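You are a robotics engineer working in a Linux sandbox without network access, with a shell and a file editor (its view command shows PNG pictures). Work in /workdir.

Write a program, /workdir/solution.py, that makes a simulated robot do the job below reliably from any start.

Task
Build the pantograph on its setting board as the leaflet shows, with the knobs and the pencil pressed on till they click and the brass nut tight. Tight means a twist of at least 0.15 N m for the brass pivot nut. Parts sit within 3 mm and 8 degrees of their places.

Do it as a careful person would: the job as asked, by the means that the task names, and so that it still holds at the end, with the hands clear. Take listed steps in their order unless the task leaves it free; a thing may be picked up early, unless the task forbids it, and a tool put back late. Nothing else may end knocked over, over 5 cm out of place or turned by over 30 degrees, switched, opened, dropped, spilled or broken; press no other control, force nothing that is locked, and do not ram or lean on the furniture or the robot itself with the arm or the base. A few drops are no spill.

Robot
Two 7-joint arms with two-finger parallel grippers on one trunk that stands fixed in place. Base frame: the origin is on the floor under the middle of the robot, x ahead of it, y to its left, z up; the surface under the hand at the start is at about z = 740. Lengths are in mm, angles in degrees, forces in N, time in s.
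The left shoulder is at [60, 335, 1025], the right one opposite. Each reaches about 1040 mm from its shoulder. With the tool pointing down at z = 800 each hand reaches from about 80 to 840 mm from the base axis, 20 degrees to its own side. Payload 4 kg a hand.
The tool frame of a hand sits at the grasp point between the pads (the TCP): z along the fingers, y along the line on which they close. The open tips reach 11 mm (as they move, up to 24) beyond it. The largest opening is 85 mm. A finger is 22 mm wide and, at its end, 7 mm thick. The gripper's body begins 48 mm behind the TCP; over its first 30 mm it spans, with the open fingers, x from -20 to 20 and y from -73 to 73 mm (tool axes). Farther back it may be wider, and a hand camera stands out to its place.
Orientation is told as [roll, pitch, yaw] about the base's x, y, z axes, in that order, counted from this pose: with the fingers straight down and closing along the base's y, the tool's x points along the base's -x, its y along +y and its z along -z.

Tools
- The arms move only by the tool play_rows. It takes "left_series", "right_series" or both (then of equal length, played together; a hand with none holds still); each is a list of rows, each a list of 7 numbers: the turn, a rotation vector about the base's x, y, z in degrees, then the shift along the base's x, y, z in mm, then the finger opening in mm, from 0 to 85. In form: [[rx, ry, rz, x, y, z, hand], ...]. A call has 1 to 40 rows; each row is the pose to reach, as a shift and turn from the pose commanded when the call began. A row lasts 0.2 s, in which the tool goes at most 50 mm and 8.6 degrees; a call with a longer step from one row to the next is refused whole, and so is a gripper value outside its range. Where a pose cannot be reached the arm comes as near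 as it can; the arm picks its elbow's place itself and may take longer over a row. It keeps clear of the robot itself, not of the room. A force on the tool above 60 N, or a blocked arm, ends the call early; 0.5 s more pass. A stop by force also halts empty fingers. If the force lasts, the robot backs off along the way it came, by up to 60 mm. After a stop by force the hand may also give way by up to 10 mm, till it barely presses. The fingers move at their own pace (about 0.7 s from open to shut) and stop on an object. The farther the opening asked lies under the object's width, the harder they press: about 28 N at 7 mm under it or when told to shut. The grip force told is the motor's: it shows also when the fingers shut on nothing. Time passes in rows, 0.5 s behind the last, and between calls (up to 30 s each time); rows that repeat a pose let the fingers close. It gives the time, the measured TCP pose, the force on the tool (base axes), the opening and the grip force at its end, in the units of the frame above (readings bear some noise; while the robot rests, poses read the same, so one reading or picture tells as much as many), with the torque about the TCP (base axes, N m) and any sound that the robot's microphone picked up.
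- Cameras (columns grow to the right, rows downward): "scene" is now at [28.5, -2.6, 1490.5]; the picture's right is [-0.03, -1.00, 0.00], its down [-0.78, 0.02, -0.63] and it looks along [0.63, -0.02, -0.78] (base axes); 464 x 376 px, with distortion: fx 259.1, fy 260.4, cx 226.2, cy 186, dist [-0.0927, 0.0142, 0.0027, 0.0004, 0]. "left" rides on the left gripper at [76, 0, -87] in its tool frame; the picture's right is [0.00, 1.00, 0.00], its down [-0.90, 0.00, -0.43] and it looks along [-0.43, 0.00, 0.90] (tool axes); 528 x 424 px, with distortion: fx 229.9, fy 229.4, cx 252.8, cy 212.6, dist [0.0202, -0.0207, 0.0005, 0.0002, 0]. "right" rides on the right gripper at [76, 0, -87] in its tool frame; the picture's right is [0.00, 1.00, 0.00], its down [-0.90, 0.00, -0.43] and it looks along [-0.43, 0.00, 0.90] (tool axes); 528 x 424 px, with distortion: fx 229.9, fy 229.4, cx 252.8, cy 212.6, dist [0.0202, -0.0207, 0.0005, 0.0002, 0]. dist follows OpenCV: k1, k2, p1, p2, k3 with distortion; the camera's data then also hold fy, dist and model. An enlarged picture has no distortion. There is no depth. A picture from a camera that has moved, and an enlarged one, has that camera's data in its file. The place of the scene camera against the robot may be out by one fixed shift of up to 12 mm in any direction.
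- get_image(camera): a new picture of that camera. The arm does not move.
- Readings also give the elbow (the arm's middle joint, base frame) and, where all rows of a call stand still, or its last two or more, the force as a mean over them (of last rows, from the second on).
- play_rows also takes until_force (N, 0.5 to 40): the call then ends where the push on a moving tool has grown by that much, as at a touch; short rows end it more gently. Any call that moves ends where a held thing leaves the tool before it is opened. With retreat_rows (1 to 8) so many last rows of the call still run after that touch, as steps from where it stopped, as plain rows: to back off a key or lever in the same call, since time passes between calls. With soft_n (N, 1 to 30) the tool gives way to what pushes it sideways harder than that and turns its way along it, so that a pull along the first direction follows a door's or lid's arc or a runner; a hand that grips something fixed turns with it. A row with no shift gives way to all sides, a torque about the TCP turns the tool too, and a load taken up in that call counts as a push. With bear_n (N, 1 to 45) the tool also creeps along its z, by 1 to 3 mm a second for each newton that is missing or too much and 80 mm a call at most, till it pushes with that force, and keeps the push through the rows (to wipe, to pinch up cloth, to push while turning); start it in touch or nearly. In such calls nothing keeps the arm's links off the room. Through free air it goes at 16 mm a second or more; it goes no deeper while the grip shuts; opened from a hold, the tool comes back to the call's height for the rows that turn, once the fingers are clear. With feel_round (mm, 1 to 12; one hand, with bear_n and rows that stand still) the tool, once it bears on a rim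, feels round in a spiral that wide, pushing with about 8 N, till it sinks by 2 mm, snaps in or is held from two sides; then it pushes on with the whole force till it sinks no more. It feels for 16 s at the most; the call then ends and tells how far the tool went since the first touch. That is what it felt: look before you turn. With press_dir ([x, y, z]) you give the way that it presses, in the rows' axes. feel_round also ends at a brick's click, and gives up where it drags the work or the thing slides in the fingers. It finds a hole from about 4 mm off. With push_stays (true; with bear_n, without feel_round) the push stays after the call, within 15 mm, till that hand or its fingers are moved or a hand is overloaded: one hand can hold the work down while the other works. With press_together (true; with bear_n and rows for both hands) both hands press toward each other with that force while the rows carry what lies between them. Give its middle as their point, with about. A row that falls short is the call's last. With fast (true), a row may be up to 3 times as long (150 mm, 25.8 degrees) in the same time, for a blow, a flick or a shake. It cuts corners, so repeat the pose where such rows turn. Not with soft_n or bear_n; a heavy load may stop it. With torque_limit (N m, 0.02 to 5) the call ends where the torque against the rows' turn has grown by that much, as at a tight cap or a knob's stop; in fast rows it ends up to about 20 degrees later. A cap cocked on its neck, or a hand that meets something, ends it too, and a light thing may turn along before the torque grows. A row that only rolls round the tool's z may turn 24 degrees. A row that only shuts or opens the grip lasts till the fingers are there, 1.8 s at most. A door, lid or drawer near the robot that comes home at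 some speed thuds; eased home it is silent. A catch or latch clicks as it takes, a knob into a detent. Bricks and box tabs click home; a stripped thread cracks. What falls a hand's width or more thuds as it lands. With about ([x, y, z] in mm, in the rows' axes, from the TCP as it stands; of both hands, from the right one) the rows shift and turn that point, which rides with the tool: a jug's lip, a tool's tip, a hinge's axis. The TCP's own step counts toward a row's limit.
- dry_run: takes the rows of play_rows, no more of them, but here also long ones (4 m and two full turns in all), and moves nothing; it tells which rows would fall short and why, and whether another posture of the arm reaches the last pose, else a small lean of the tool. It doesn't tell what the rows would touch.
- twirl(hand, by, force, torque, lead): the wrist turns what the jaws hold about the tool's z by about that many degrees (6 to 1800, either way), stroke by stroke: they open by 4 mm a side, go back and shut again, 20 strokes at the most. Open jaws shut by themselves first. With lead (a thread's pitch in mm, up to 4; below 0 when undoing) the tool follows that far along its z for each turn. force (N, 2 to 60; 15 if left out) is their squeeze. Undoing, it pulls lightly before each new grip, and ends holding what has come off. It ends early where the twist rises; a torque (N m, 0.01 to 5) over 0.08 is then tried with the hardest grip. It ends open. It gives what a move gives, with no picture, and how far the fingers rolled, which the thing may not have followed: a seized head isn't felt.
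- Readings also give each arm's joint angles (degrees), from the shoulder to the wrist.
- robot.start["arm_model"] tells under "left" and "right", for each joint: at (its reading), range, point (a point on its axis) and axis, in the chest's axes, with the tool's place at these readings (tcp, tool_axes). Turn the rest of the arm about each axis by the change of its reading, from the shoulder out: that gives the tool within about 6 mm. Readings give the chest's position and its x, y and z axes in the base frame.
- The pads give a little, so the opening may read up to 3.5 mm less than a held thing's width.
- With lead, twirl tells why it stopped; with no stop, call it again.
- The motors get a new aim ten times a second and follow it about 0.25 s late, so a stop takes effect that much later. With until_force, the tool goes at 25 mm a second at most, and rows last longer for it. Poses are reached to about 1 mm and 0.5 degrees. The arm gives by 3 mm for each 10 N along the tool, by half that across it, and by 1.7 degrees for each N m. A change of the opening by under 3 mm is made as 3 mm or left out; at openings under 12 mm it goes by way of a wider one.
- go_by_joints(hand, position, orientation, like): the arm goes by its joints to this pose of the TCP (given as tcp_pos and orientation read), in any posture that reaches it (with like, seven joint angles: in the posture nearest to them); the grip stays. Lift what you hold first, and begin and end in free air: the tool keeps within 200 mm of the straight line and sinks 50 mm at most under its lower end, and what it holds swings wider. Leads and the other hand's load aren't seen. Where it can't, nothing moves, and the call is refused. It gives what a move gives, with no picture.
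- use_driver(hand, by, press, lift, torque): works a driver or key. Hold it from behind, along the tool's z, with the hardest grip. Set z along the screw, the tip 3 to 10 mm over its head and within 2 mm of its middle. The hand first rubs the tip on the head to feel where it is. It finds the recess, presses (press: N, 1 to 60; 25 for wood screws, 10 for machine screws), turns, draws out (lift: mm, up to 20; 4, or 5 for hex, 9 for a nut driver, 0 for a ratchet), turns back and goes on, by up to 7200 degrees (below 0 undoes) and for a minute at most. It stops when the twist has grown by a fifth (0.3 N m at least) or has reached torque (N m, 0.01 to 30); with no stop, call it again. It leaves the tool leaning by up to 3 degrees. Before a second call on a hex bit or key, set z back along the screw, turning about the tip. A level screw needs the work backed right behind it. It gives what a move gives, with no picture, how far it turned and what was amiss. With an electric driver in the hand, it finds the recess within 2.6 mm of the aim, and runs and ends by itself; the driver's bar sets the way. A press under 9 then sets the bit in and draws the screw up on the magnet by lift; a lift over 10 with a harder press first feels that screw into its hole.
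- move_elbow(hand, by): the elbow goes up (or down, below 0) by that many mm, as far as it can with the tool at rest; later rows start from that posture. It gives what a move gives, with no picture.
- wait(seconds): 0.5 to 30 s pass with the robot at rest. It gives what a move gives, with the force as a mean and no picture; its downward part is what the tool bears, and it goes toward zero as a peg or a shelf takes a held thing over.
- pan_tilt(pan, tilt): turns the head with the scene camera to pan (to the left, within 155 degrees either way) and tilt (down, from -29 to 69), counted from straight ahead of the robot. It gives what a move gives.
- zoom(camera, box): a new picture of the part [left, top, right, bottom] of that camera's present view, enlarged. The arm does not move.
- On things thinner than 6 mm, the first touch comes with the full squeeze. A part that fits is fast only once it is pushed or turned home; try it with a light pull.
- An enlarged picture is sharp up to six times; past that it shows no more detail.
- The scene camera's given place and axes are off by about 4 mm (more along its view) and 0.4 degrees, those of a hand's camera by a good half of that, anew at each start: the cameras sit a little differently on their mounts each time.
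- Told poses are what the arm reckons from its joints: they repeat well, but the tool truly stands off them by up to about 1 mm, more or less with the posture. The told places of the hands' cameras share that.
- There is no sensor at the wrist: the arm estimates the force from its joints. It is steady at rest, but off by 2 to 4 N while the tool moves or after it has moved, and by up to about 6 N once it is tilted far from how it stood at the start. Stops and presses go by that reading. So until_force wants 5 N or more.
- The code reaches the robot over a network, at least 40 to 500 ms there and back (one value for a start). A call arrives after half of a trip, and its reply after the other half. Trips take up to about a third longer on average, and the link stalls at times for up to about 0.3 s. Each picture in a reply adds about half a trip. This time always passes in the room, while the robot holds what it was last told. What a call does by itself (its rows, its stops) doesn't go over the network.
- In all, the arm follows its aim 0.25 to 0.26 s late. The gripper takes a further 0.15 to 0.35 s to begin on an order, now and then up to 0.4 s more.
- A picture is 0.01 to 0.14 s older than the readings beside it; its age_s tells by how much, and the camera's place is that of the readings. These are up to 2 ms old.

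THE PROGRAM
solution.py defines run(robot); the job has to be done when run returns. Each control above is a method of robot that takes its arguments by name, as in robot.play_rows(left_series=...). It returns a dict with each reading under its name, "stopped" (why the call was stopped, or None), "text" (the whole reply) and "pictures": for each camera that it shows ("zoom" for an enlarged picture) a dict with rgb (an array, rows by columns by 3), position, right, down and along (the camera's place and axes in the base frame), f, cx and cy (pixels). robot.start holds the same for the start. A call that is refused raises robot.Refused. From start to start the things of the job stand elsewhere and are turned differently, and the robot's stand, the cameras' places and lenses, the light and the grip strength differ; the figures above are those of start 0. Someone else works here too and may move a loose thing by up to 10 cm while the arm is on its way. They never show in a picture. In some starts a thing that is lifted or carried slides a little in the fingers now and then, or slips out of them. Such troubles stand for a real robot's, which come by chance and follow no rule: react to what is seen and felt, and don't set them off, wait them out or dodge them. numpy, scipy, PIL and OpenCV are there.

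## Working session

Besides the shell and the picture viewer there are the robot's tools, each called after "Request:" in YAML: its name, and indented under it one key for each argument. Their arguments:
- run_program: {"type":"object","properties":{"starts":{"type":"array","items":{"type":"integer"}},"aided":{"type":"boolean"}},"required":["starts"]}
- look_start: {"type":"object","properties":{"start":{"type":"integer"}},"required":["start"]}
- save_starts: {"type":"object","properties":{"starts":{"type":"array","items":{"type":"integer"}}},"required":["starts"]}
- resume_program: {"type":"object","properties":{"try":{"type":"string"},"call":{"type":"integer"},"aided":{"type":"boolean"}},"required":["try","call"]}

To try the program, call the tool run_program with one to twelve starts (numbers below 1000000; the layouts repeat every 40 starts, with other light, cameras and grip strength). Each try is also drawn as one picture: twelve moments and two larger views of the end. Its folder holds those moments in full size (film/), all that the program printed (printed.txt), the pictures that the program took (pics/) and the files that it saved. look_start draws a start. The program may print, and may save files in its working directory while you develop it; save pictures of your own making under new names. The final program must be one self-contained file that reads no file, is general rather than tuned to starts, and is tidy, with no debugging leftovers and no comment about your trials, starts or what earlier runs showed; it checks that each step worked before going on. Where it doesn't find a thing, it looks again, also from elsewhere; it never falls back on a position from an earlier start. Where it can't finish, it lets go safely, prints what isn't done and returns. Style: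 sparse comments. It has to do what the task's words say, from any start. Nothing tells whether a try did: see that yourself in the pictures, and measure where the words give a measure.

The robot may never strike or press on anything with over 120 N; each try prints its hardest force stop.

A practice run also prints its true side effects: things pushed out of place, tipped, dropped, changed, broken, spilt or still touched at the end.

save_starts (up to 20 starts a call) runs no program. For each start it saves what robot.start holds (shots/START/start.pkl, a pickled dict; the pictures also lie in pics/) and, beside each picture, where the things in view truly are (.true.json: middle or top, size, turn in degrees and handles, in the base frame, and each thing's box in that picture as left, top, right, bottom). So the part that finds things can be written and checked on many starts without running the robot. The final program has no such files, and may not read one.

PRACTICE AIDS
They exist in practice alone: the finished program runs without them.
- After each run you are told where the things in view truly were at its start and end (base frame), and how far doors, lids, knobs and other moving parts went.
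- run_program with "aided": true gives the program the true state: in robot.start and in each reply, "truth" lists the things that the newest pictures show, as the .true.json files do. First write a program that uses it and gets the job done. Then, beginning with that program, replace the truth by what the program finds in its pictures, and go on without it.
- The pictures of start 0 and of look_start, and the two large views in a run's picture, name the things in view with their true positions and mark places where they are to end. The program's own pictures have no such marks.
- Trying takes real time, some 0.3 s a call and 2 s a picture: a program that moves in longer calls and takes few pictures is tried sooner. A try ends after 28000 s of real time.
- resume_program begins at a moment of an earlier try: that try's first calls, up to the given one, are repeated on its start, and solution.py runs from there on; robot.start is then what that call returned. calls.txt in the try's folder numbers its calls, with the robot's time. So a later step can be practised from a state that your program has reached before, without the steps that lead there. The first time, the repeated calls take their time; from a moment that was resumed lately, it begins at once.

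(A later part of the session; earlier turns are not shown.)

```bash
cd /workdir && cat src/40_arm.py src/50_board.py
```

```text
class Trouble(Exception):
    """A step did not go as planned."""


TOOL_DOWN = np.diag([-1.0, 1.0, -1.0])
CAMERA_AT = vec(76, 0, -87)
WRIST_AT = vec(0, 0, -310)


def tool_axes(yaw, pitch=0.0, roll=0.0):
    return Rotation.from_euler("xyz", [roll, pitch, yaw], degrees=True).as_matrix() @ TOOL_DOWN


def tool_angles(pose):
    return Rotation.from_matrix(pose[:3, :3] @ TOOL_DOWN).as_euler("xyz", degrees=True)


def tip_of(opening):
    """How far the fingertips stand beyond the TCP."""
    return np.sqrt(57.15 ** 2 - (opening / 2 - 4.9) ** 2) - 32.6


def finger_boxes(opening):
    """Low and high corners of the boxes that make up the fingers, in the tool frame."""
    gap, tip = opening / 2, tip_of(opening)
    finger = [((-11, gap, tip - 38), (11, gap + 7.5, tip)),
              ((-8, gap, tip - 44), (8, gap + 12, tip - 10)),
              ((-8, gap, tip - 44), (8, gap + 17, tip - 22)),
              ((-15, gap, tip - 66), (15, gap + 30, tip - 38))]
    return np.array(finger + [((a[0], -b[1], a[2]), (b[0], -a[1], b[2])) for a, b in finger], float)


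HAND_BOXES = np.array([((-20, -73, -110), (20, 73, -48)),
                       ((-42, -42, -340), (42, 42, -78)),
                       ((56, -20, -122), (100, 20, -74)),
                       ((0, -48, -185), (82, 48, -135))], float)


def behind_gripper(points, eye, opening):
    """Which points of the tool frame the gripper hides from the eye."""
    boxes = np.vstack([finger_boxes(opening), HAND_BOXES[:1]]) + np.array([[-0.6], [0.6]])
    sight = (points - eye)[..., None, None, :]
    reach = (boxes - eye) / np.where(np.abs(sight) < 1e-9, 1e-9, sight)
    enter, leave = reach.min(-2).max(-1), reach.max(-2).min(-1)
    return ((enter < leave) & (enter < 1) & (leave > 0)).any(-1)


def around(centre, radius):
    return centre + radius * np.vstack([circle(12), UP, -UP])


class Link:
    """The connection to the robot, with its newest readings."""

    def __init__(self, robot):
        self.robot = robot
        self.state, self.clicks = dict(robot.start), 0
        _LOG["link"] = self  # DEV

    def call(self, name, **arguments):
        _t = __import__("time").time()  # DEV
        try:
            reply = getattr(self.robot, name)(**arguments)
        except self.robot.Refused as why:
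            raise Trouble(f"{name} was refused: {why}")
        self.state.update(reply)
        self.clicks += any(sound in str(reply.get("heard")) for sound in ("snap", "click"))
        _LOG["n"] = _LOG.get("n", 0) + 1  # DEV
        _LOG.setdefault("real", {}).setdefault(name, []).append(__import__("time").time() - _t)  # DEV
        _extra = {k: v for k, v in reply.items() if k not in _LOG.setdefault("keys", set(self.robot.start)) and not any(w in k for w in ("joints allow", "taken", "times; it", "mean force", "stopped in row"))}  # DEV
        if _extra or reply.get("stopped"): note("  >", name, (reply.get("stopped") or "").split("; the commanded")[0].replace("the force on the tool changed by as much as was asked", "touch"), _extra or "")  # DEV
        return reply


class Camera:
    """One of the robot's cameras, with the correction of its mount and the place of the base in the world."""

    def __init__(self, link, name):
        self.link, self.name = link, name
        self.lens = link.robot.start["pictures"][name]
        self.size = vec(*self.lens["rgb"].shape[1::-1])
        self.error, self.base = np.zeros(6), np.eye(4)

    @staticmethod
    def told(picture):
        return frame(np.array([picture["right"], picture["down"], picture["along"]]).T, picture["position"])

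    def correction(self):
        return frame(cv2.Rodrigues(np.radians(self.error[3:]))[0], self.error[:3])

    def place(self, view):
        view.place(self.base @ view.told @ self.correction())

    def shoot(self, pose, points, hidden=lambda points: np.False_):
        """An enlarged picture of the points, as far as they are in view from this pose of the camera."""
        q = apply(inverse(pose), points)
        flat = np.clip(q[:, :2] / np.maximum(q[:, 2:], 1), -1.3, 1.3)
        r2 = (flat ** 2).sum(1, keepdims=True)
        k1, k2 = self.lens.get("dist", (0, 0))[:2]
        pixels = vec(self.lens["cx"], self.lens["cy"]) + self.lens["f"] * flat * (1 + k1 * r2 + k2 * r2 ** 2)
        low, high = np.clip(pixels.min(0), 0, self.size), np.clip(pixels.max(0), 0, self.size)
        half = self.size * np.clip(((high - low) / self.size).max(), 1 / 6, 1) / 2
        middle = np.clip((low + high) / 2, half, self.size - half)
        box = np.r_[middle - half, middle + half].round(2).tolist()
        picture = self.link.call("zoom", camera=self.name, box=box)["pictures"]["zoom"]
        view = View(picture["rgb"], picture["f"], vec(picture["cx"], picture["cy"]), hidden)
        view.told = self.told(picture)
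        self.place(view)
        return view


class Arm:
    """One arm. All poses are in the world frame, which is the setting board's once that is found."""

    def __init__(self, link, name):
        self.link, self.name = link, name
        self.side = 1 if name == "left" else -1
        start = link.robot.start
        model = start["arm_model"][name]
        chest = frame(np.array(start["chest axes"]).T, start["chest position"])
        self.zero = np.array(model["at"], float)
        self.limits = np.array(model["range"], float).T
        self.pivots = apply(chest, model["point"])
        self.spindles = unit(np.array(model["axis"]) @ chest[:3, :3].T)
        self.zero_tool = chest @ frame(np.array(model["tool_axes"]).T, model["tcp"])
        self.camera, self.offset = Camera(link, name), np.zeros(3)
        self.mount = frame((inverse(self.pose) @ Camera.told(self.camera.lens))[:3, :3], CAMERA_AT)
        self.opening = float(np.clip(self.width, 0, 85))
        self.aim = None

    def read(self, what):
        return self.link.state[f"{self.name}_{what}"]

    @property
    def base(self):
        return self.camera.base @ frame(at=self.offset)

    @property
    def pose(self):
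        roll, pitch, yaw = self.read("orientation")
        return self.base @ frame(tool_axes(yaw, pitch, roll), self.read("tcp_pos"))

    @property
    def joints(self):
        return np.array(self.read("joint angles"), float)

    @property
    def width(self):
        return float(self.read("gripper_width"))

    @property
    def force(self):
        return self.base[:3, :3] @ np.array(self.read("ft_force"), float)

    @property
    def shoulder(self):
        return apply(self.base, self.pivots[1])

    def easy_yaw(self, point):
        """The yaw at which the wrist is mid-range; the camera is then on the far side."""
        return heading(point - self.shoulder) + 172 * self.side

    def strain(self, poses):
        """A rough price for holding the tool at each pose; infinite out of reach."""
        wrist = poses[..., :3, :3] @ WRIST_AT + poses[..., :3, 3] - self.shoulder
        stretch, outward = np.linalg.norm(wrist, axis=-1), unit(wrist)
        sag = np.arccos(np.clip((stretch ** 2 + 314 ** 2 - 421 ** 2) / (2 * 314 * stretch), -1, 1))[..., None]
        forearm = outward * np.cos(sag) - unit(UP - outward[..., 2:] * outward) * np.sin(sag)
        bend = angle(forearm, poses[..., :3, 2])
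        twist = np.abs(wrap(heading(-poses[..., :3, 0]) - self.easy_yaw(poses[..., :3, 3])))
        price = (excess(stretch, 660) / 20 + excess(30, bend) / 8 + excess(bend, 95) / 5
                 + (twist / 90) ** 2 + excess(twist, 135) / 5)
        return np.where((stretch > 275) & (stretch < 722), price, np.inf)

    def forward(self, joints):
        """The tool's pose in the base frame and the Jacobian at these joint angles."""
        axes, shift, pivots, spindles = np.eye(3), np.zeros(3), np.empty((7, 3)), np.empty((7, 3))
        for i, change in enumerate(np.radians(joints - self.zero)):
            pivots[i], spindles[i] = axes @ self.pivots[i] + shift, axes @ self.spindles[i]
            step = cv2.Rodrigues(spindles[i] * change)[0]
            axes, shift = step @ axes, step @ (shift - pivots[i]) + pivots[i]
        pose = frame(axes, shift) @ self.zero_tool
        return pose, np.vstack([cross(spindles, pose[:3, 3] - pivots).T, 300 * spindles.T])

    def between(self, start, goal, speed=45.0, spin=8.0):
        """Poses from start to goal, turning the way round that the wrist allows."""
        ends = []
        for pose in (start, goal):
            angles, easy = tool_angles(pose), self.easy_yaw(pose[:3, 3])
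            ends.append(np.r_[pose[:3, 3], angles[:2], easy + wrap(angles[2] - easy)])
        change = ends[1] - ends[0]
        swing = np.hypot(np.linalg.norm(change[3:]), np.sqrt(abs(change[3] * change[5])))
        count = int(np.ceil(max(np.linalg.norm(change[:3]) / speed, swing / spin, 1)))
        steps = ends[0] + np.arange(1, count + 1)[:, None] / count * change
        axes = Rotation.from_euler("xyz", steps[:, 3:], degrees=True).as_matrix() @ TOOL_DOWN
        return [frame(a, s[:3]) for a, s in zip(axes, steps)]

    def predict(self, goals, joints=None):
        """The joint angles after following the goals by least joint motion, or None if that fails."""
        joints = self.joints if joints is None else joints
        low = np.minimum(self.limits[0] + vec(5, 5, 5, 14, 5, 5, 5), joints - 1)
        high = np.maximum(self.limits[1] - 5, joints + 1)
        pose, jacobian = self.forward(joints)
        to_base = inverse(self.base)
        for goal in goals:
            for aim in self.between(self.base @ pose, goal):
                aim = to_base @ aim
                for _ in range(6):
                    spin = cv2.Rodrigues(aim[:3, :3] @ pose[:3, :3].T)[0][:, 0]
                    miss = np.concatenate([aim[:3, 3] - pose[:3, 3], 300 * spin])
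                    if np.linalg.norm(miss) < 2:
                        break
                    step = jacobian.T @ np.linalg.solve(jacobian @ jacobian.T + 100 * np.eye(6), miss)
                    joints = joints + np.degrees(step)
                    pose, jacobian = self.forward(joints)
                else:
                    return None
                if (joints < low).any() or (joints > high).any():
                    return None
        return joints

    def play(self, poses, opening=None, **options):
        if opening is not None:
            self.opening = float(np.clip(opening, 0, 85))
        here, axes = self.pose, self.base[:3, :3]
        # Rows count from the commanded pose. Making up half of a small miss converges without hunting.
        if self.aim is not None:
            here = (here + self.aim) / 2 if np.abs(self.aim - here).max() < 1.8 else self.aim
        rows = [[*(turn_of(p[:3, :3] @ here[:3, :3].T) @ axes).tolist(),
                 *((p[:3, 3] - here[:3, 3]) @ axes).tolist(), self.opening] for p in poses]
        reply = self.link.call("play_rows", **{f"{self.name}_series": rows}, **options)
        self.aim = None if reply["stopped"] or "out of reach" in reply["text"] else poses[-1]
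        return reply

    def stay(self, rows=1):
        self.link.call("play_rows", **{f"{self.name}_series": [[0] * 6 + [self.opening]] * rows})

    def move(self, *goals, opening=None, speed=45.0, spin=8.0):
        """Moves through the goals with a short halt at each."""
        poses = []
        for start, goal in zip((self.pose,) + goals, goals):
            upright = np.linalg.norm((goal - start)[:2, 3]) < 10
            poses += self.between(start, goal, min(speed, 28) if upright else speed, spin) + [goal]
        while poses:
            far = [np.linalg.norm(turn_of(p[:3, :3] @ self.pose[:3, :3].T)) > 160 for p in poses[:40]]
            count = max(far.index(True), 1) if any(far) else 40
            stopped = self.play(poses[:count], opening)["stopped"]
            if stopped:
                raise Trouble(f"the {self.name} arm was stopped: {stopped}")
            miss, poses = inverse(poses[:count][-1]) @ self.pose, poses[count:]
            if np.linalg.norm(miss[:3, 3]) > 6 or np.linalg.norm(turn_of(miss[:3, :3])) > 3:
                self.aim = None
                raise Trouble(f"the {self.name} arm fell short")

    def feel(self, goal, force, speed=5.0, **options):
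        """Moves slowly toward the goal until something pushes back with that force."""
        speed = max(speed, np.linalg.norm((goal - self.pose)[:3, 3]) / 39)
        return self.play(self.between(self.pose, goal, speed), until_force=force, **options)

    def bear(self, force, shift=np.zeros(3), **options):
        """Pushes straight down with that force, while the tool stands or goes slowly by that shift."""
        axes, self.aim = self.base[:3, :3], None
        steps = np.linspace(0, 1, 8 + int(np.linalg.norm(shift) / 3))
        rows = [[0, 0, 0, *(step * shift @ axes).tolist(), self.opening] for step in steps]
        self.link.call("play_rows", **{f"{self.name}_series": rows}, bear_n=force, press_dir=(-UP @ axes).tolist(),
                       **options)

    def twirl(self, degrees):
        reply = self.link.call("twirl", hand=self.name, by=degrees, force=20, torque=0.25, lead=1.0)
        self.aim, self.opening = None, self.width
        note("  twirled", self.pose[:3, 3], self.width)  # DEV
        return reply

    def back_off(self, height):
        """Lifts the tool as far as it goes, whatever was commanded before."""
        self.aim = None
        self.play(self.between(self.pose, shifted(self.pose, height * UP), 20))
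        self.aim = None

    def fingers(self, opening):
        self.opening = float(np.clip(opening, 0, 85))
        self.stay()

    def rest_joints(self, outward):
        """An elbow-up posture with the hand high and pointing down, swung outward by that angle."""
        return vec(-outward - 12, 18, -12, 92, 4, 70, 0)

    def drifted(self):
        """Whether the elbow has wandered far from its place above the line from shoulder to wrist."""
        line = unit(apply(self.pose, WRIST_AT) - self.shoulder)
        elbow = apply(self.base, self.read("elbow")) - self.shoulder
        return angle(elbow - (elbow @ line) * line, UP - line[2] * line) > 45 or abs(self.joints[4]) > 110

    def take_posture(self, joints):
        pose, self.aim = self.forward(joints)[0], None
        self.link.call("go_by_joints", hand=self.name, position=pose[:3, 3].tolist(),
                       orientation=tool_angles(pose).tolist(), like=joints.tolist())

    def offset_in(self, view):
        """How far the tool's place as the camera tells it lies from the arm's own reading."""
        return (view.told @ inverse(self.mount))[:3, 3] - self.read("tcp_pos")

    def shoot(self, points):
        mount, to_tool = self.mount @ self.camera.correction(), inverse(self.pose)
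        opening = max(self.width, 0.0)
        view = self.camera.shoot(self.pose @ mount, points,
                                 lambda p: behind_gripper(apply(to_tool, p), mount[:3, 3], opening))
        view.tool, view.opening = self.pose, self.width  # DEV
        return view


# The kit, in the frame of the setting board: origin at the middle of its top, x away from the robot.
BOARD_TOP = 772.0
TRAY, TABLE = -20.0, -32.0
TRACER_AT, LEFT_AT, APEX_AT = vec(-70, 0, 0), vec(14.85, 70, 0), vec(99.7, 0, 0)
RIGHT_AT, PENCIL_AT, PIVOT_AT = vec(14.85, -70, 0), vec(-70, -140, 0), vec(-70, 140, 0)
HOLES = np.array([TRACER_AT, LEFT_AT, APEX_AT, RIGHT_AT, PENCIL_AT])
HOLE_RADIUS, PIN_TOP = 6.3, 35.5


def top_down(view, xs, ys, z):
    """The picture laid out on a level plane, rows along x, and where it holds."""
    grid = np.stack([*np.meshgrid(xs, ys, indexing="ij"), np.full((len(xs), len(ys)), z)], -1)
    pixels = view.project(grid)
    return view.sample(view.rgb, pixels).astype(np.float32), ((pixels > 0) & (pixels < view.size - 1)).all(-1)


def find_board(view, middle, extent, yaws):
    """How clearly the setting board's five dark holes show, and its pose by them."""
    xs, ys = (np.arange(-extent - 160, extent + 161) + m for m in middle[:2])
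    image, valid = top_down(view, xs, ys, middle[2])
    grey = cv2.GaussianBlur(np.log(image.mean(2) + 10), (0, 0), 1.8)
    rim = np.min([np.roll(grey, np.round(c[:2] * 11.5).astype(int), (0, 1)) for c in circle(12)], 0)
    spots = np.clip(rim - grey, 0, 0.6) * cv2.erode(valid.astype(np.uint8), np.ones((25, 25)))
    spots = cv2.GaussianBlur(spots, (0, 0), 1.5)
    count = 2 * extent + 1
    best = (0.0, None)
    for yaw in yaws:
        corners = np.round(HOLES @ turn(UP, yaw).T).astype(int) + 160
        score = np.mean([spots[i:i + count, j:j + count] for i, j, _ in corners], 0) / 0.6
        i, j = np.unravel_index(score.argmax(), score.shape)
        if score[i, j] > best[0]:
            best = (score[i, j], level_pose(xs[160 + i], ys[160 + j], middle[2], yaw))
    return best


def find_leaflet(view):
    """The pose of the leaflet behind the tray, or None."""
    starts = [level_pose(x, y, TABLE, yaw)
              for x, y, yaw in itertools.product((165, 195, 225), range(-120, 121, 30), range(-14, 15))]
    poses = [refine([view], LEAFLET, pose, (4, 3, 2, 1.5, 1.5), LEVEL_AND_YAW)
             for pose in coarse_search([view], LEAFLET, starts, box_of_shifts(16, 16, 0, 2))[:12]]
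    score, pose = max(((match([view], LEAFLET, pose, 2), pose) for pose in poses), key=lambda option: option[0])
    note("leaflet", pose[:2, 3], heading(pose[:3, 0]), score)  # DEV
    return pose if score > 0.55 else None


def hole_pixel(view, centre, radius=HOLE_RADIUS, widths=(2.0, 1.2, 0.7, 0.4, 0.4)):
    """Where a level hole's middle shows, found from its rim, or None."""
    centre = np.array(centre, float)
    for width in widths:
        points, tangents = ring(centre, radius, radius / 7)
        if view.shows(points).mean() < 0.9:
            return None
        pixels, normals = view.normals(points, tangents)
        offset, weight = view.nearest_edges(pixels, normals, max(width * view.scale(centre), 0.9))
        design = np.column_stack([normals, np.ones(len(points))]) * np.sqrt(weight)[:, None]
        step = np.linalg.solve(design.T @ design + 0.1 * np.eye(3), design.T @ (offset * np.sqrt(weight)))
        centre = view.on_level(view.project(centre) + step[:2], centre[2])
    return view.project(centre) if weight.mean() > 0.4 else None


def calibrate(camera, views, spread, board_spread):
    """Corrects a camera's mount, and the place of the base in the board's frame, by the holes in the views."""
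    seen = []
    for view in views:
        score, rough = find_board(view, np.zeros(3), 26, np.arange(-2, 2.1))
        for hole in HOLES if score > 0.3 else ():
            pixel = hole_pixel(view, apply(rough, hole))
            if pixel is not None:
                seen.append((view, hole, pixel))
    if len(seen) < 2.5 * len(views):
        raise Trouble("the holes of the setting board do not show")
    base = camera.base
    slack = np.r_[[spread] * 3, [spread / 8] * 3, board_spread]

    def misses(values):
        camera.error, camera.base = values[:6], level_pose(*values[6:]) @ base
        for view in views:
            camera.place(view)
        off = [(view.project(hole) - pixel) / view.scale(hole) / 0.3 for view, hole, pixel in seen]
        return np.r_[np.ravel(off), values / slack]

    fit = least_squares(misses, np.zeros(10), loss="soft_l1")
    misses(fit.x)
    note("cal", camera.name, len(seen), fit.x, inverse(camera.base)[:3, 3], np.sqrt(np.mean(fit.fun[:-10] ** 2)) * 0.3)  # DEV
```

```bash
cd /workdir && cat src/55_world.py src/60_cell.py
```

```text
def fixed_boxes():
    """The tray with its furniture, as (x0, x1, y0, y1, top)."""
    boxes = [(-180, 130, -420, 420, TRAY), (-120, 120, -175, 175, 0),
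             (-135, 85, 360, 390, -2), (89, 111, -311, -289, 36)]
    for side in (-1, 1):
        boxes += [(x - 4, x + 4, side * y - 19, side * y + 19, -12)
                  for x, y in ((-110, 225), (60, 225), (-60, 290), (10, 290))]
        boxes += [(x - 14, x + 14, side * 170 - 14, side * 170 + 14, -10) for x in (-115, 115)]
    return np.array(boxes + [(x - 3, x + 3, -388, -382, -15) for x in np.linspace(-135, 95, 5)], float)


FIXED = fixed_boxes()
WELLS = [(x, 375, 6.5, -18) for x in (-115, -55, 5, 65)] + [(100, -300, 4, -19)]
WELLS += [(x, y, HOLE_RADIUS, -16) for x, y, _ in HOLES]
HOLDER_AT = vec(100, -300, 36)
IN_HOLDER = frame(at=HOLDER_AT + (PENCIL.half - 53.4) * UP)
LOOSE_TOP = TRAY + 2 * GLIDE.half
REST_AT = PENCIL_AT + 0.305 * (RIGHT_AT - PENCIL_AT)
ON_BOARD = [apply(level_pose(*REST_AT, heading(RIGHT_AT - PENCIL_AT)), box_points((-8, -9, 0), (8, 9, 20), 2)),
            POST.skin + PIVOT_AT + POST.half * UP]
SKIN_OF_HAND = np.vstack([box_points(low, high, 11) for low, high in HAND_BOXES])


class Part:
    """A part of the kit whose pose is known."""

    def __init__(self, shape, pose):
        self.shape, self.pose = shape, pose
        self.step, self.fast, self.moves = None, False, 0

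    @property
    def at(self):
        return self.pose[:3, 3]

    @property
    def tilt(self):
        return angle(self.pose[:3, 2], UP)


class Ground:
    """A map of heights over the table, bare at first. A leaflet that was not found may be anywhere behind the tray."""

    CORNER, CELLS = vec(-420, -800), (900, 1600)

    def __init__(self, leaflet=None):
        self.heights = np.full(self.CELLS, TABLE, np.float32)
        for x0, x1, y0, y1, top in FIXED:
            (i0, j0), (i1, j1) = self.cells(np.array([[x0, y0], [x1, y1]])).T
            np.maximum(self.heights[i0:i1, j0:j1], top, out=self.heights[i0:i1, j0:j1])
        for x, y, radius, bottom in WELLS:
            cv2.circle(self.heights, self.cells(vec(x, y))[::-1].tolist(), int(radius), bottom, -1)
        for points in ON_BOARD:
            self.add(points)
        foot, span = (level_pose(135, 0, TABLE, 0), 620) if leaflet is None else (leaflet, LEAFLET.width + 10)
        x, y = np.moveaxis((np.dstack(np.indices(self.CELLS)) + self.CORNER - foot[:2, 3]) @ foot[:2, :2], -1, 0)
        slope = np.minimum(TABLE + LEAFLET.rise * (x + 4), 245) - 999 * (np.abs(y) > span / 2)
        self.heights = np.maximum(self.heights, slope).astype(np.float32)
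        self.bare, self.parts, self.grown = self, [], {}

    def under(self, parts):
        """The same ground with these parts on it."""
        ground = copy.copy(self)
        ground.heights, ground.parts, ground.grown = self.heights.copy(), parts, {}
        for part in sorted(parts, key=lambda part: part.at[2]):
            ground.add(apply(part.pose, part.shape.skin))
            if part.shape is PENCIL_BAR and part.step:
                cv2.circle(ground.heights, self.cells(PENCIL_AT)[::-1].tolist(), 3, -16, -1)
        return ground

    def cells(self, points):
        index = np.round(points[..., :2] - self.CORNER).astype(int)
        return np.moveaxis(np.clip(index, 0, np.array(self.CELLS) - 1), -1, 0)

    def add(self, points):
        for step in ((0, 0, 0), (0.6, 0.6, 0), (-0.6, 0.6, 0), (0.6, -0.6, 0), (-0.6, -0.6, 0)):
            np.maximum.at(self.heights, tuple(self.cells(points + step)), points[:, 2].astype(np.float32))

    def over(self, points, margin=0):
        """How high the points are over the highest thing within the margin, or the lowest if that is negative."""
        if margin not in self.grown:
            form = cv2.MORPH_ELLIPSE if margin < 6 else cv2.MORPH_RECT
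            disc = cv2.getStructuringElement(form, (2 * abs(margin) + 1,) * 2)
            self.grown[margin] = (cv2.dilate if margin > 0 else cv2.erode)(self.heights, disc)
        return points[..., 2] - self.grown[margin][tuple(self.cells(points))]

    def hides(self, points, eye):
        along = points[..., None, :] + unit(eye - points)[..., None, :] * SIGHT_STEPS[5:, None]
        return (self.over(along, -1) < -1.5).any(-1)

    def bears(self, shape, pose):
        """Whether a part could rest there, neither afloat nor sunk into anything."""
        skin, core = apply(pose, shape.skin), apply(pose, shape.skin[::9] / 2)
        if self.over(skin, 4).min() > 5 or np.percentile(self.bare.over(skin, -4), 2) < -4.5:
            return False
        inside = [part.shape.contains(apply(inverse(part.pose), core)) for part in self.parts]
        return np.any(inside + [self.bare.over(core) < -1], 0).mean() < 0.3

    def squeeze(self, tool, openings):
        """A price for how little room the gripper has at a pose; infinite where it would touch."""
        if self.over(apply(tool, SKIN_OF_HAND), 10).min() < 6:
            return np.inf
        fingers = apply(tool, np.vstack([skin_of_fingers(round(w)) for w in openings]))
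        return min(price + clearance_price(self.over(fingers, margin).min())
                   for margin, price in ((5, 0.0), (3, 1.0), (2, 3.0), (1, 7.0)))

    def open_spots(self):
        """Level places on the tray and the board, as (point, distance to the nearest edge)."""
        level = cv2.morphologyEx(self.heights, cv2.MORPH_GRADIENT, np.ones((3, 3))) < 0.5
        room = cv2.distanceTransform(level.astype(np.uint8), cv2.DIST_L2, 3)
        grid = np.stack(np.meshgrid(np.arange(-170, 121, 10.0), np.arange(-410, 411, 10.0)), -1).reshape(-1, 2)
        index = tuple(self.cells(grid))
        return [(vec(*xy, z), float(r)) for xy, z, r in zip(grid, self.heights[index], room[index])
                if r > 19 and (abs(z) < 0.1 or abs(z - TRAY) < 0.1)]


def clearance_price(height):
    return np.where(height > 1.2, 0.8 * excess(3.5, height), np.inf)


@functools.lru_cache(maxsize=None)
def skin_of_fingers(opening):
    boxes = finger_boxes(opening)
    points = np.vstack([box_points(low, high, 3 if high[2] > tip_of(opening) - 1 else 6) for low, high in boxes])
    return points[points[:, 2] > -50]


def route(arm, ground, start, goal, opening, load=np.empty((0, 3))):
    """Waypoints up, across and down, as low as is safe. The load is given as points in the tool frame."""
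    hand = np.vstack([skin_of_fingers(round(opening))[::3], SKIN_OF_HAND[::2]])
    droop = np.r_[np.zeros(len(hand)), 4 + 0.1 * np.linalg.norm(load, axis=1)][:, None] * UP
    points = np.vstack([hand, load])

    def free(first, last):
        swept = np.array([apply(pose, points) - droop for pose in [first] + arm.between(first, last, 15, 5)])
        return swept[..., 2].min() > LOOSE_TOP + 6 and ground.over(swept, 12).min() > 8

    if np.linalg.norm((goal - start)[:2, 3]) < 4 and np.abs(goal - start)[:3, :3].max() < 0.03:
        return [goal]
    for height in min(start[2, 3], goal[2, 3]) + np.r_[0:90:10, 90:300:25]:
        first, last = (shifted(pose, excess(height, pose[2, 3]) * UP) for pose in (start, goal))
        if free(first, last):
            return [p for p, end in ((first, start), (last, goal)) if p[2, 3] > end[2, 3] + 1] + [goal]
    raise Trouble("there is no free way")


def eye_pose(arm, target, distance, sideways, lean, ahead, twist=0):
    """A tool pose with the camera at that distance from the target, so many degrees to its side and beyond it."""
    bearing = turn(UP, heading(target - arm.shoulder))
    axes = turn(bearing[:, 1], -lean) @ tool_axes(arm.easy_yaw(target) + twist)
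    eye = target + distance * bearing @ unit(vec(np.tan(np.radians(ahead)), np.tan(np.radians(sideways)), 1))
    return frame(axes, eye - axes @ CAMERA_AT)


class Cell:
    """The robot and what it knows of the table. One arm works at a time while the other is parked."""

    PARKED = 45

    def __init__(self, robot):
        self.link = Link(robot)
        self.arms = [Arm(self.link, name) for name in ("left", "right")]
        self.scene = Camera(self.link, "scene")
        self.bare = Ground()
        self.parts, self.hints, self.doubtful, self.failures, self.missing = [], [], [], [], []
        self.head = self.working = self.held = self.grip = None

    @property
    def holding(self):
        return self.held is not None and self.working.width > 2.5

    def forget(self, part):
        """Gives up the part's pose, keeping it as a hint where to look first."""
        if part in self.parts:
            self.parts.remove(part)
            self.hints.append((part.shape, part.pose))
            self.failures.append(part.at)

    def lacks(self, shape):
        return sum(part.shape is shape for part in self.parts) < KIT[shape]

    def ground(self, without=None):
        return self.bare.under([part for part in self.parts if part is not (without or self.held)])

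    def way(self, arm, goal):
        load = [apply(self.grip, self.held.shape.skin[::5])] if self.held else []
        return route(arm, self.ground(), arm.pose, goal, max(arm.opening, arm.width), *load)

    def rest(self, arm, outward=0):
        """Takes the hand up and away, and the arm back to its elbow-up posture."""
        joints = arm.rest_joints(outward)
        pose = arm.base @ arm.forward(joints)[0]
        inward = unit((arm.shoulder - arm.pose[:3, 3]) * (1, 1, 0))
        rise = max(170 - arm.pose[2, 3], 0) * UP
        for goal in (pose, shifted(arm.pose, rise + 90 * inward), shifted(arm.pose, rise)):
            try:
                way = self.way(arm, goal)
                if arm.predict(way) is not None:
                    arm.move(*way)
                    break
            except Trouble as why:
                note("rest:", why)  # DEV
                continue
        if np.abs(arm.joints - joints).max() > 20:
            arm.take_posture(joints)

    def park(self):
        if self.working:
            self.rest(self.working, self.PARKED)
        self.working = None

    def use(self, arm):
        if self.working is not arm:
            self.park()
            self.working = arm

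    def go(self, arm, goal, opening=None, then=()):
        """Moves to the goal clear of everything, in a posture from which the later poses can be reached too."""
        self.use(arm)
        way = self.way(arm, goal)
        if arm.predict(way + list(then)) is None or arm.drifted() and self.held is None:
            note("reset", arm.joints)  # DEV
            self.rest(arm)
            way = self.way(arm, goal)
            if arm.predict(way) is None:
                raise Trouble(f"the {arm.name} arm does not reach there")
        if opening is not None and len(way) > 1 and arm.pose[2, 3] < way[0][2, 3]:
            arm.move(way.pop(0))
        arm.move(*way, opening=opening)

    def scene_view(self, points):
        return self.scene.shoot(self.scene.base @ self.head, points)

    def locate_board(self):
        for arm in self.arms:
            arm.take_posture(arm.rest_joints(self.PARKED))
        for tilt in (52, 46, 58):
            self.link.call("pan_tilt", pan=0, tilt=tilt)
            self.head = Camera.told(self.link.call("get_image", camera="scene")["pictures"]["scene"])
            view = self.scene_view(np.array([(x, y, BOARD_TOP) for x in (400, 880) for y in (-360, 360)]))
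            score, board = find_board(view, vec(640, 0, BOARD_TOP), 220, np.arange(-25, 25.1))
            if score > 0.55:
                for camera in [self.scene] + [arm.camera for arm in self.arms]:
                    camera.base = inverse(board)
                return
        raise Trouble("the setting board does not show")

    def calibrate(self):
        self.locate_board()
        holes = np.vstack([around(hole, 30) for hole in HOLES])
        overview = self.scene_view(holes)
        behind = self.scene_view(np.array([(x, y, z) for x, z in ((140, TABLE), (400, 250)) for y in (-330, 330)]))
        for arm in self.arms[::-1]:
            views, offsets = [], []
            for sideways, lean, ahead, twist in ((20, 20, 0, 0), (-20, 20, -5, 0), (0, 20, -10, -75),
                                                 (0, 45, -25, 0), (0, 20, -10, 75)):
                pose = eye_pose(arm, vec(5, -30, 0), 280, sideways * arm.side, lean, ahead, twist * arm.side)
                try:
                    self.go(arm, pose, opening=85)
                    views.append(arm.shoot(holes))
                    offsets.append(arm.offset_in(views[-1]))
                except Trouble as why:
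                    note("cal view:", why)  # DEV
                    continue
            calibrate(arm.camera, views, 2.5, [20, 20, 1.5, 2])
            arm.offset, arm.aim = np.mean(offsets, 0), None
            note("  offset", arm.offset, np.std(offsets, 0), "board", inverse(arm.base)[:3, 3])  # DEV
            keep("cal", views)  # DEV
        self.scene.base = self.arms[0].camera.base
        calibrate(self.scene, [overview], 8, [0.1, 0.1, 0.1, 0.02])
        self.scene.place(behind)
        keep("leaflet", [behind])  # DEV
        self.bare = Ground(find_leaflet(behind))

    def views_of(self, at, radius):
        """Two pictures of a place by the hand that gets there best, from either side."""
        ground, choices = self.ground(), []
        for arm in self.arms:
            pair = []
            for side in (-1, 1):
                options = []
                for sideways, lean in itertools.product((24, 13, 35), (0, 10, 20, 30, 40)):
                    pose = eye_pose(arm, at, 240 + radius / 2, side * sideways, lean, 12 - lean)
                    price = arm.strain(pose) + lean / 20 + abs(sideways - 24) / 8
                    options.append((price + 3 * ground.squeeze(pose, [85]), pose))
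                pair.append(min(options, key=lambda option: option[0]))
            price = pair[0][0] + pair[1][0] - 2.0 * (arm is self.working) - arm.side * at[1] / 100
            choices.append((price, arm, [pose for _, pose in pair]))
        price, arm, poses = min(choices, key=lambda choice: choice[0])
        if not np.isfinite(price):
            raise Trouble("no hand gets a view of that place")
        views = []
        for pose in sorted(poses, key=lambda p: np.linalg.norm((p - arm.pose)[:3, 3])):
            self.go(arm, pose, opening=85)
            views.append(arm.shoot(around(at, radius)))
        return views
```

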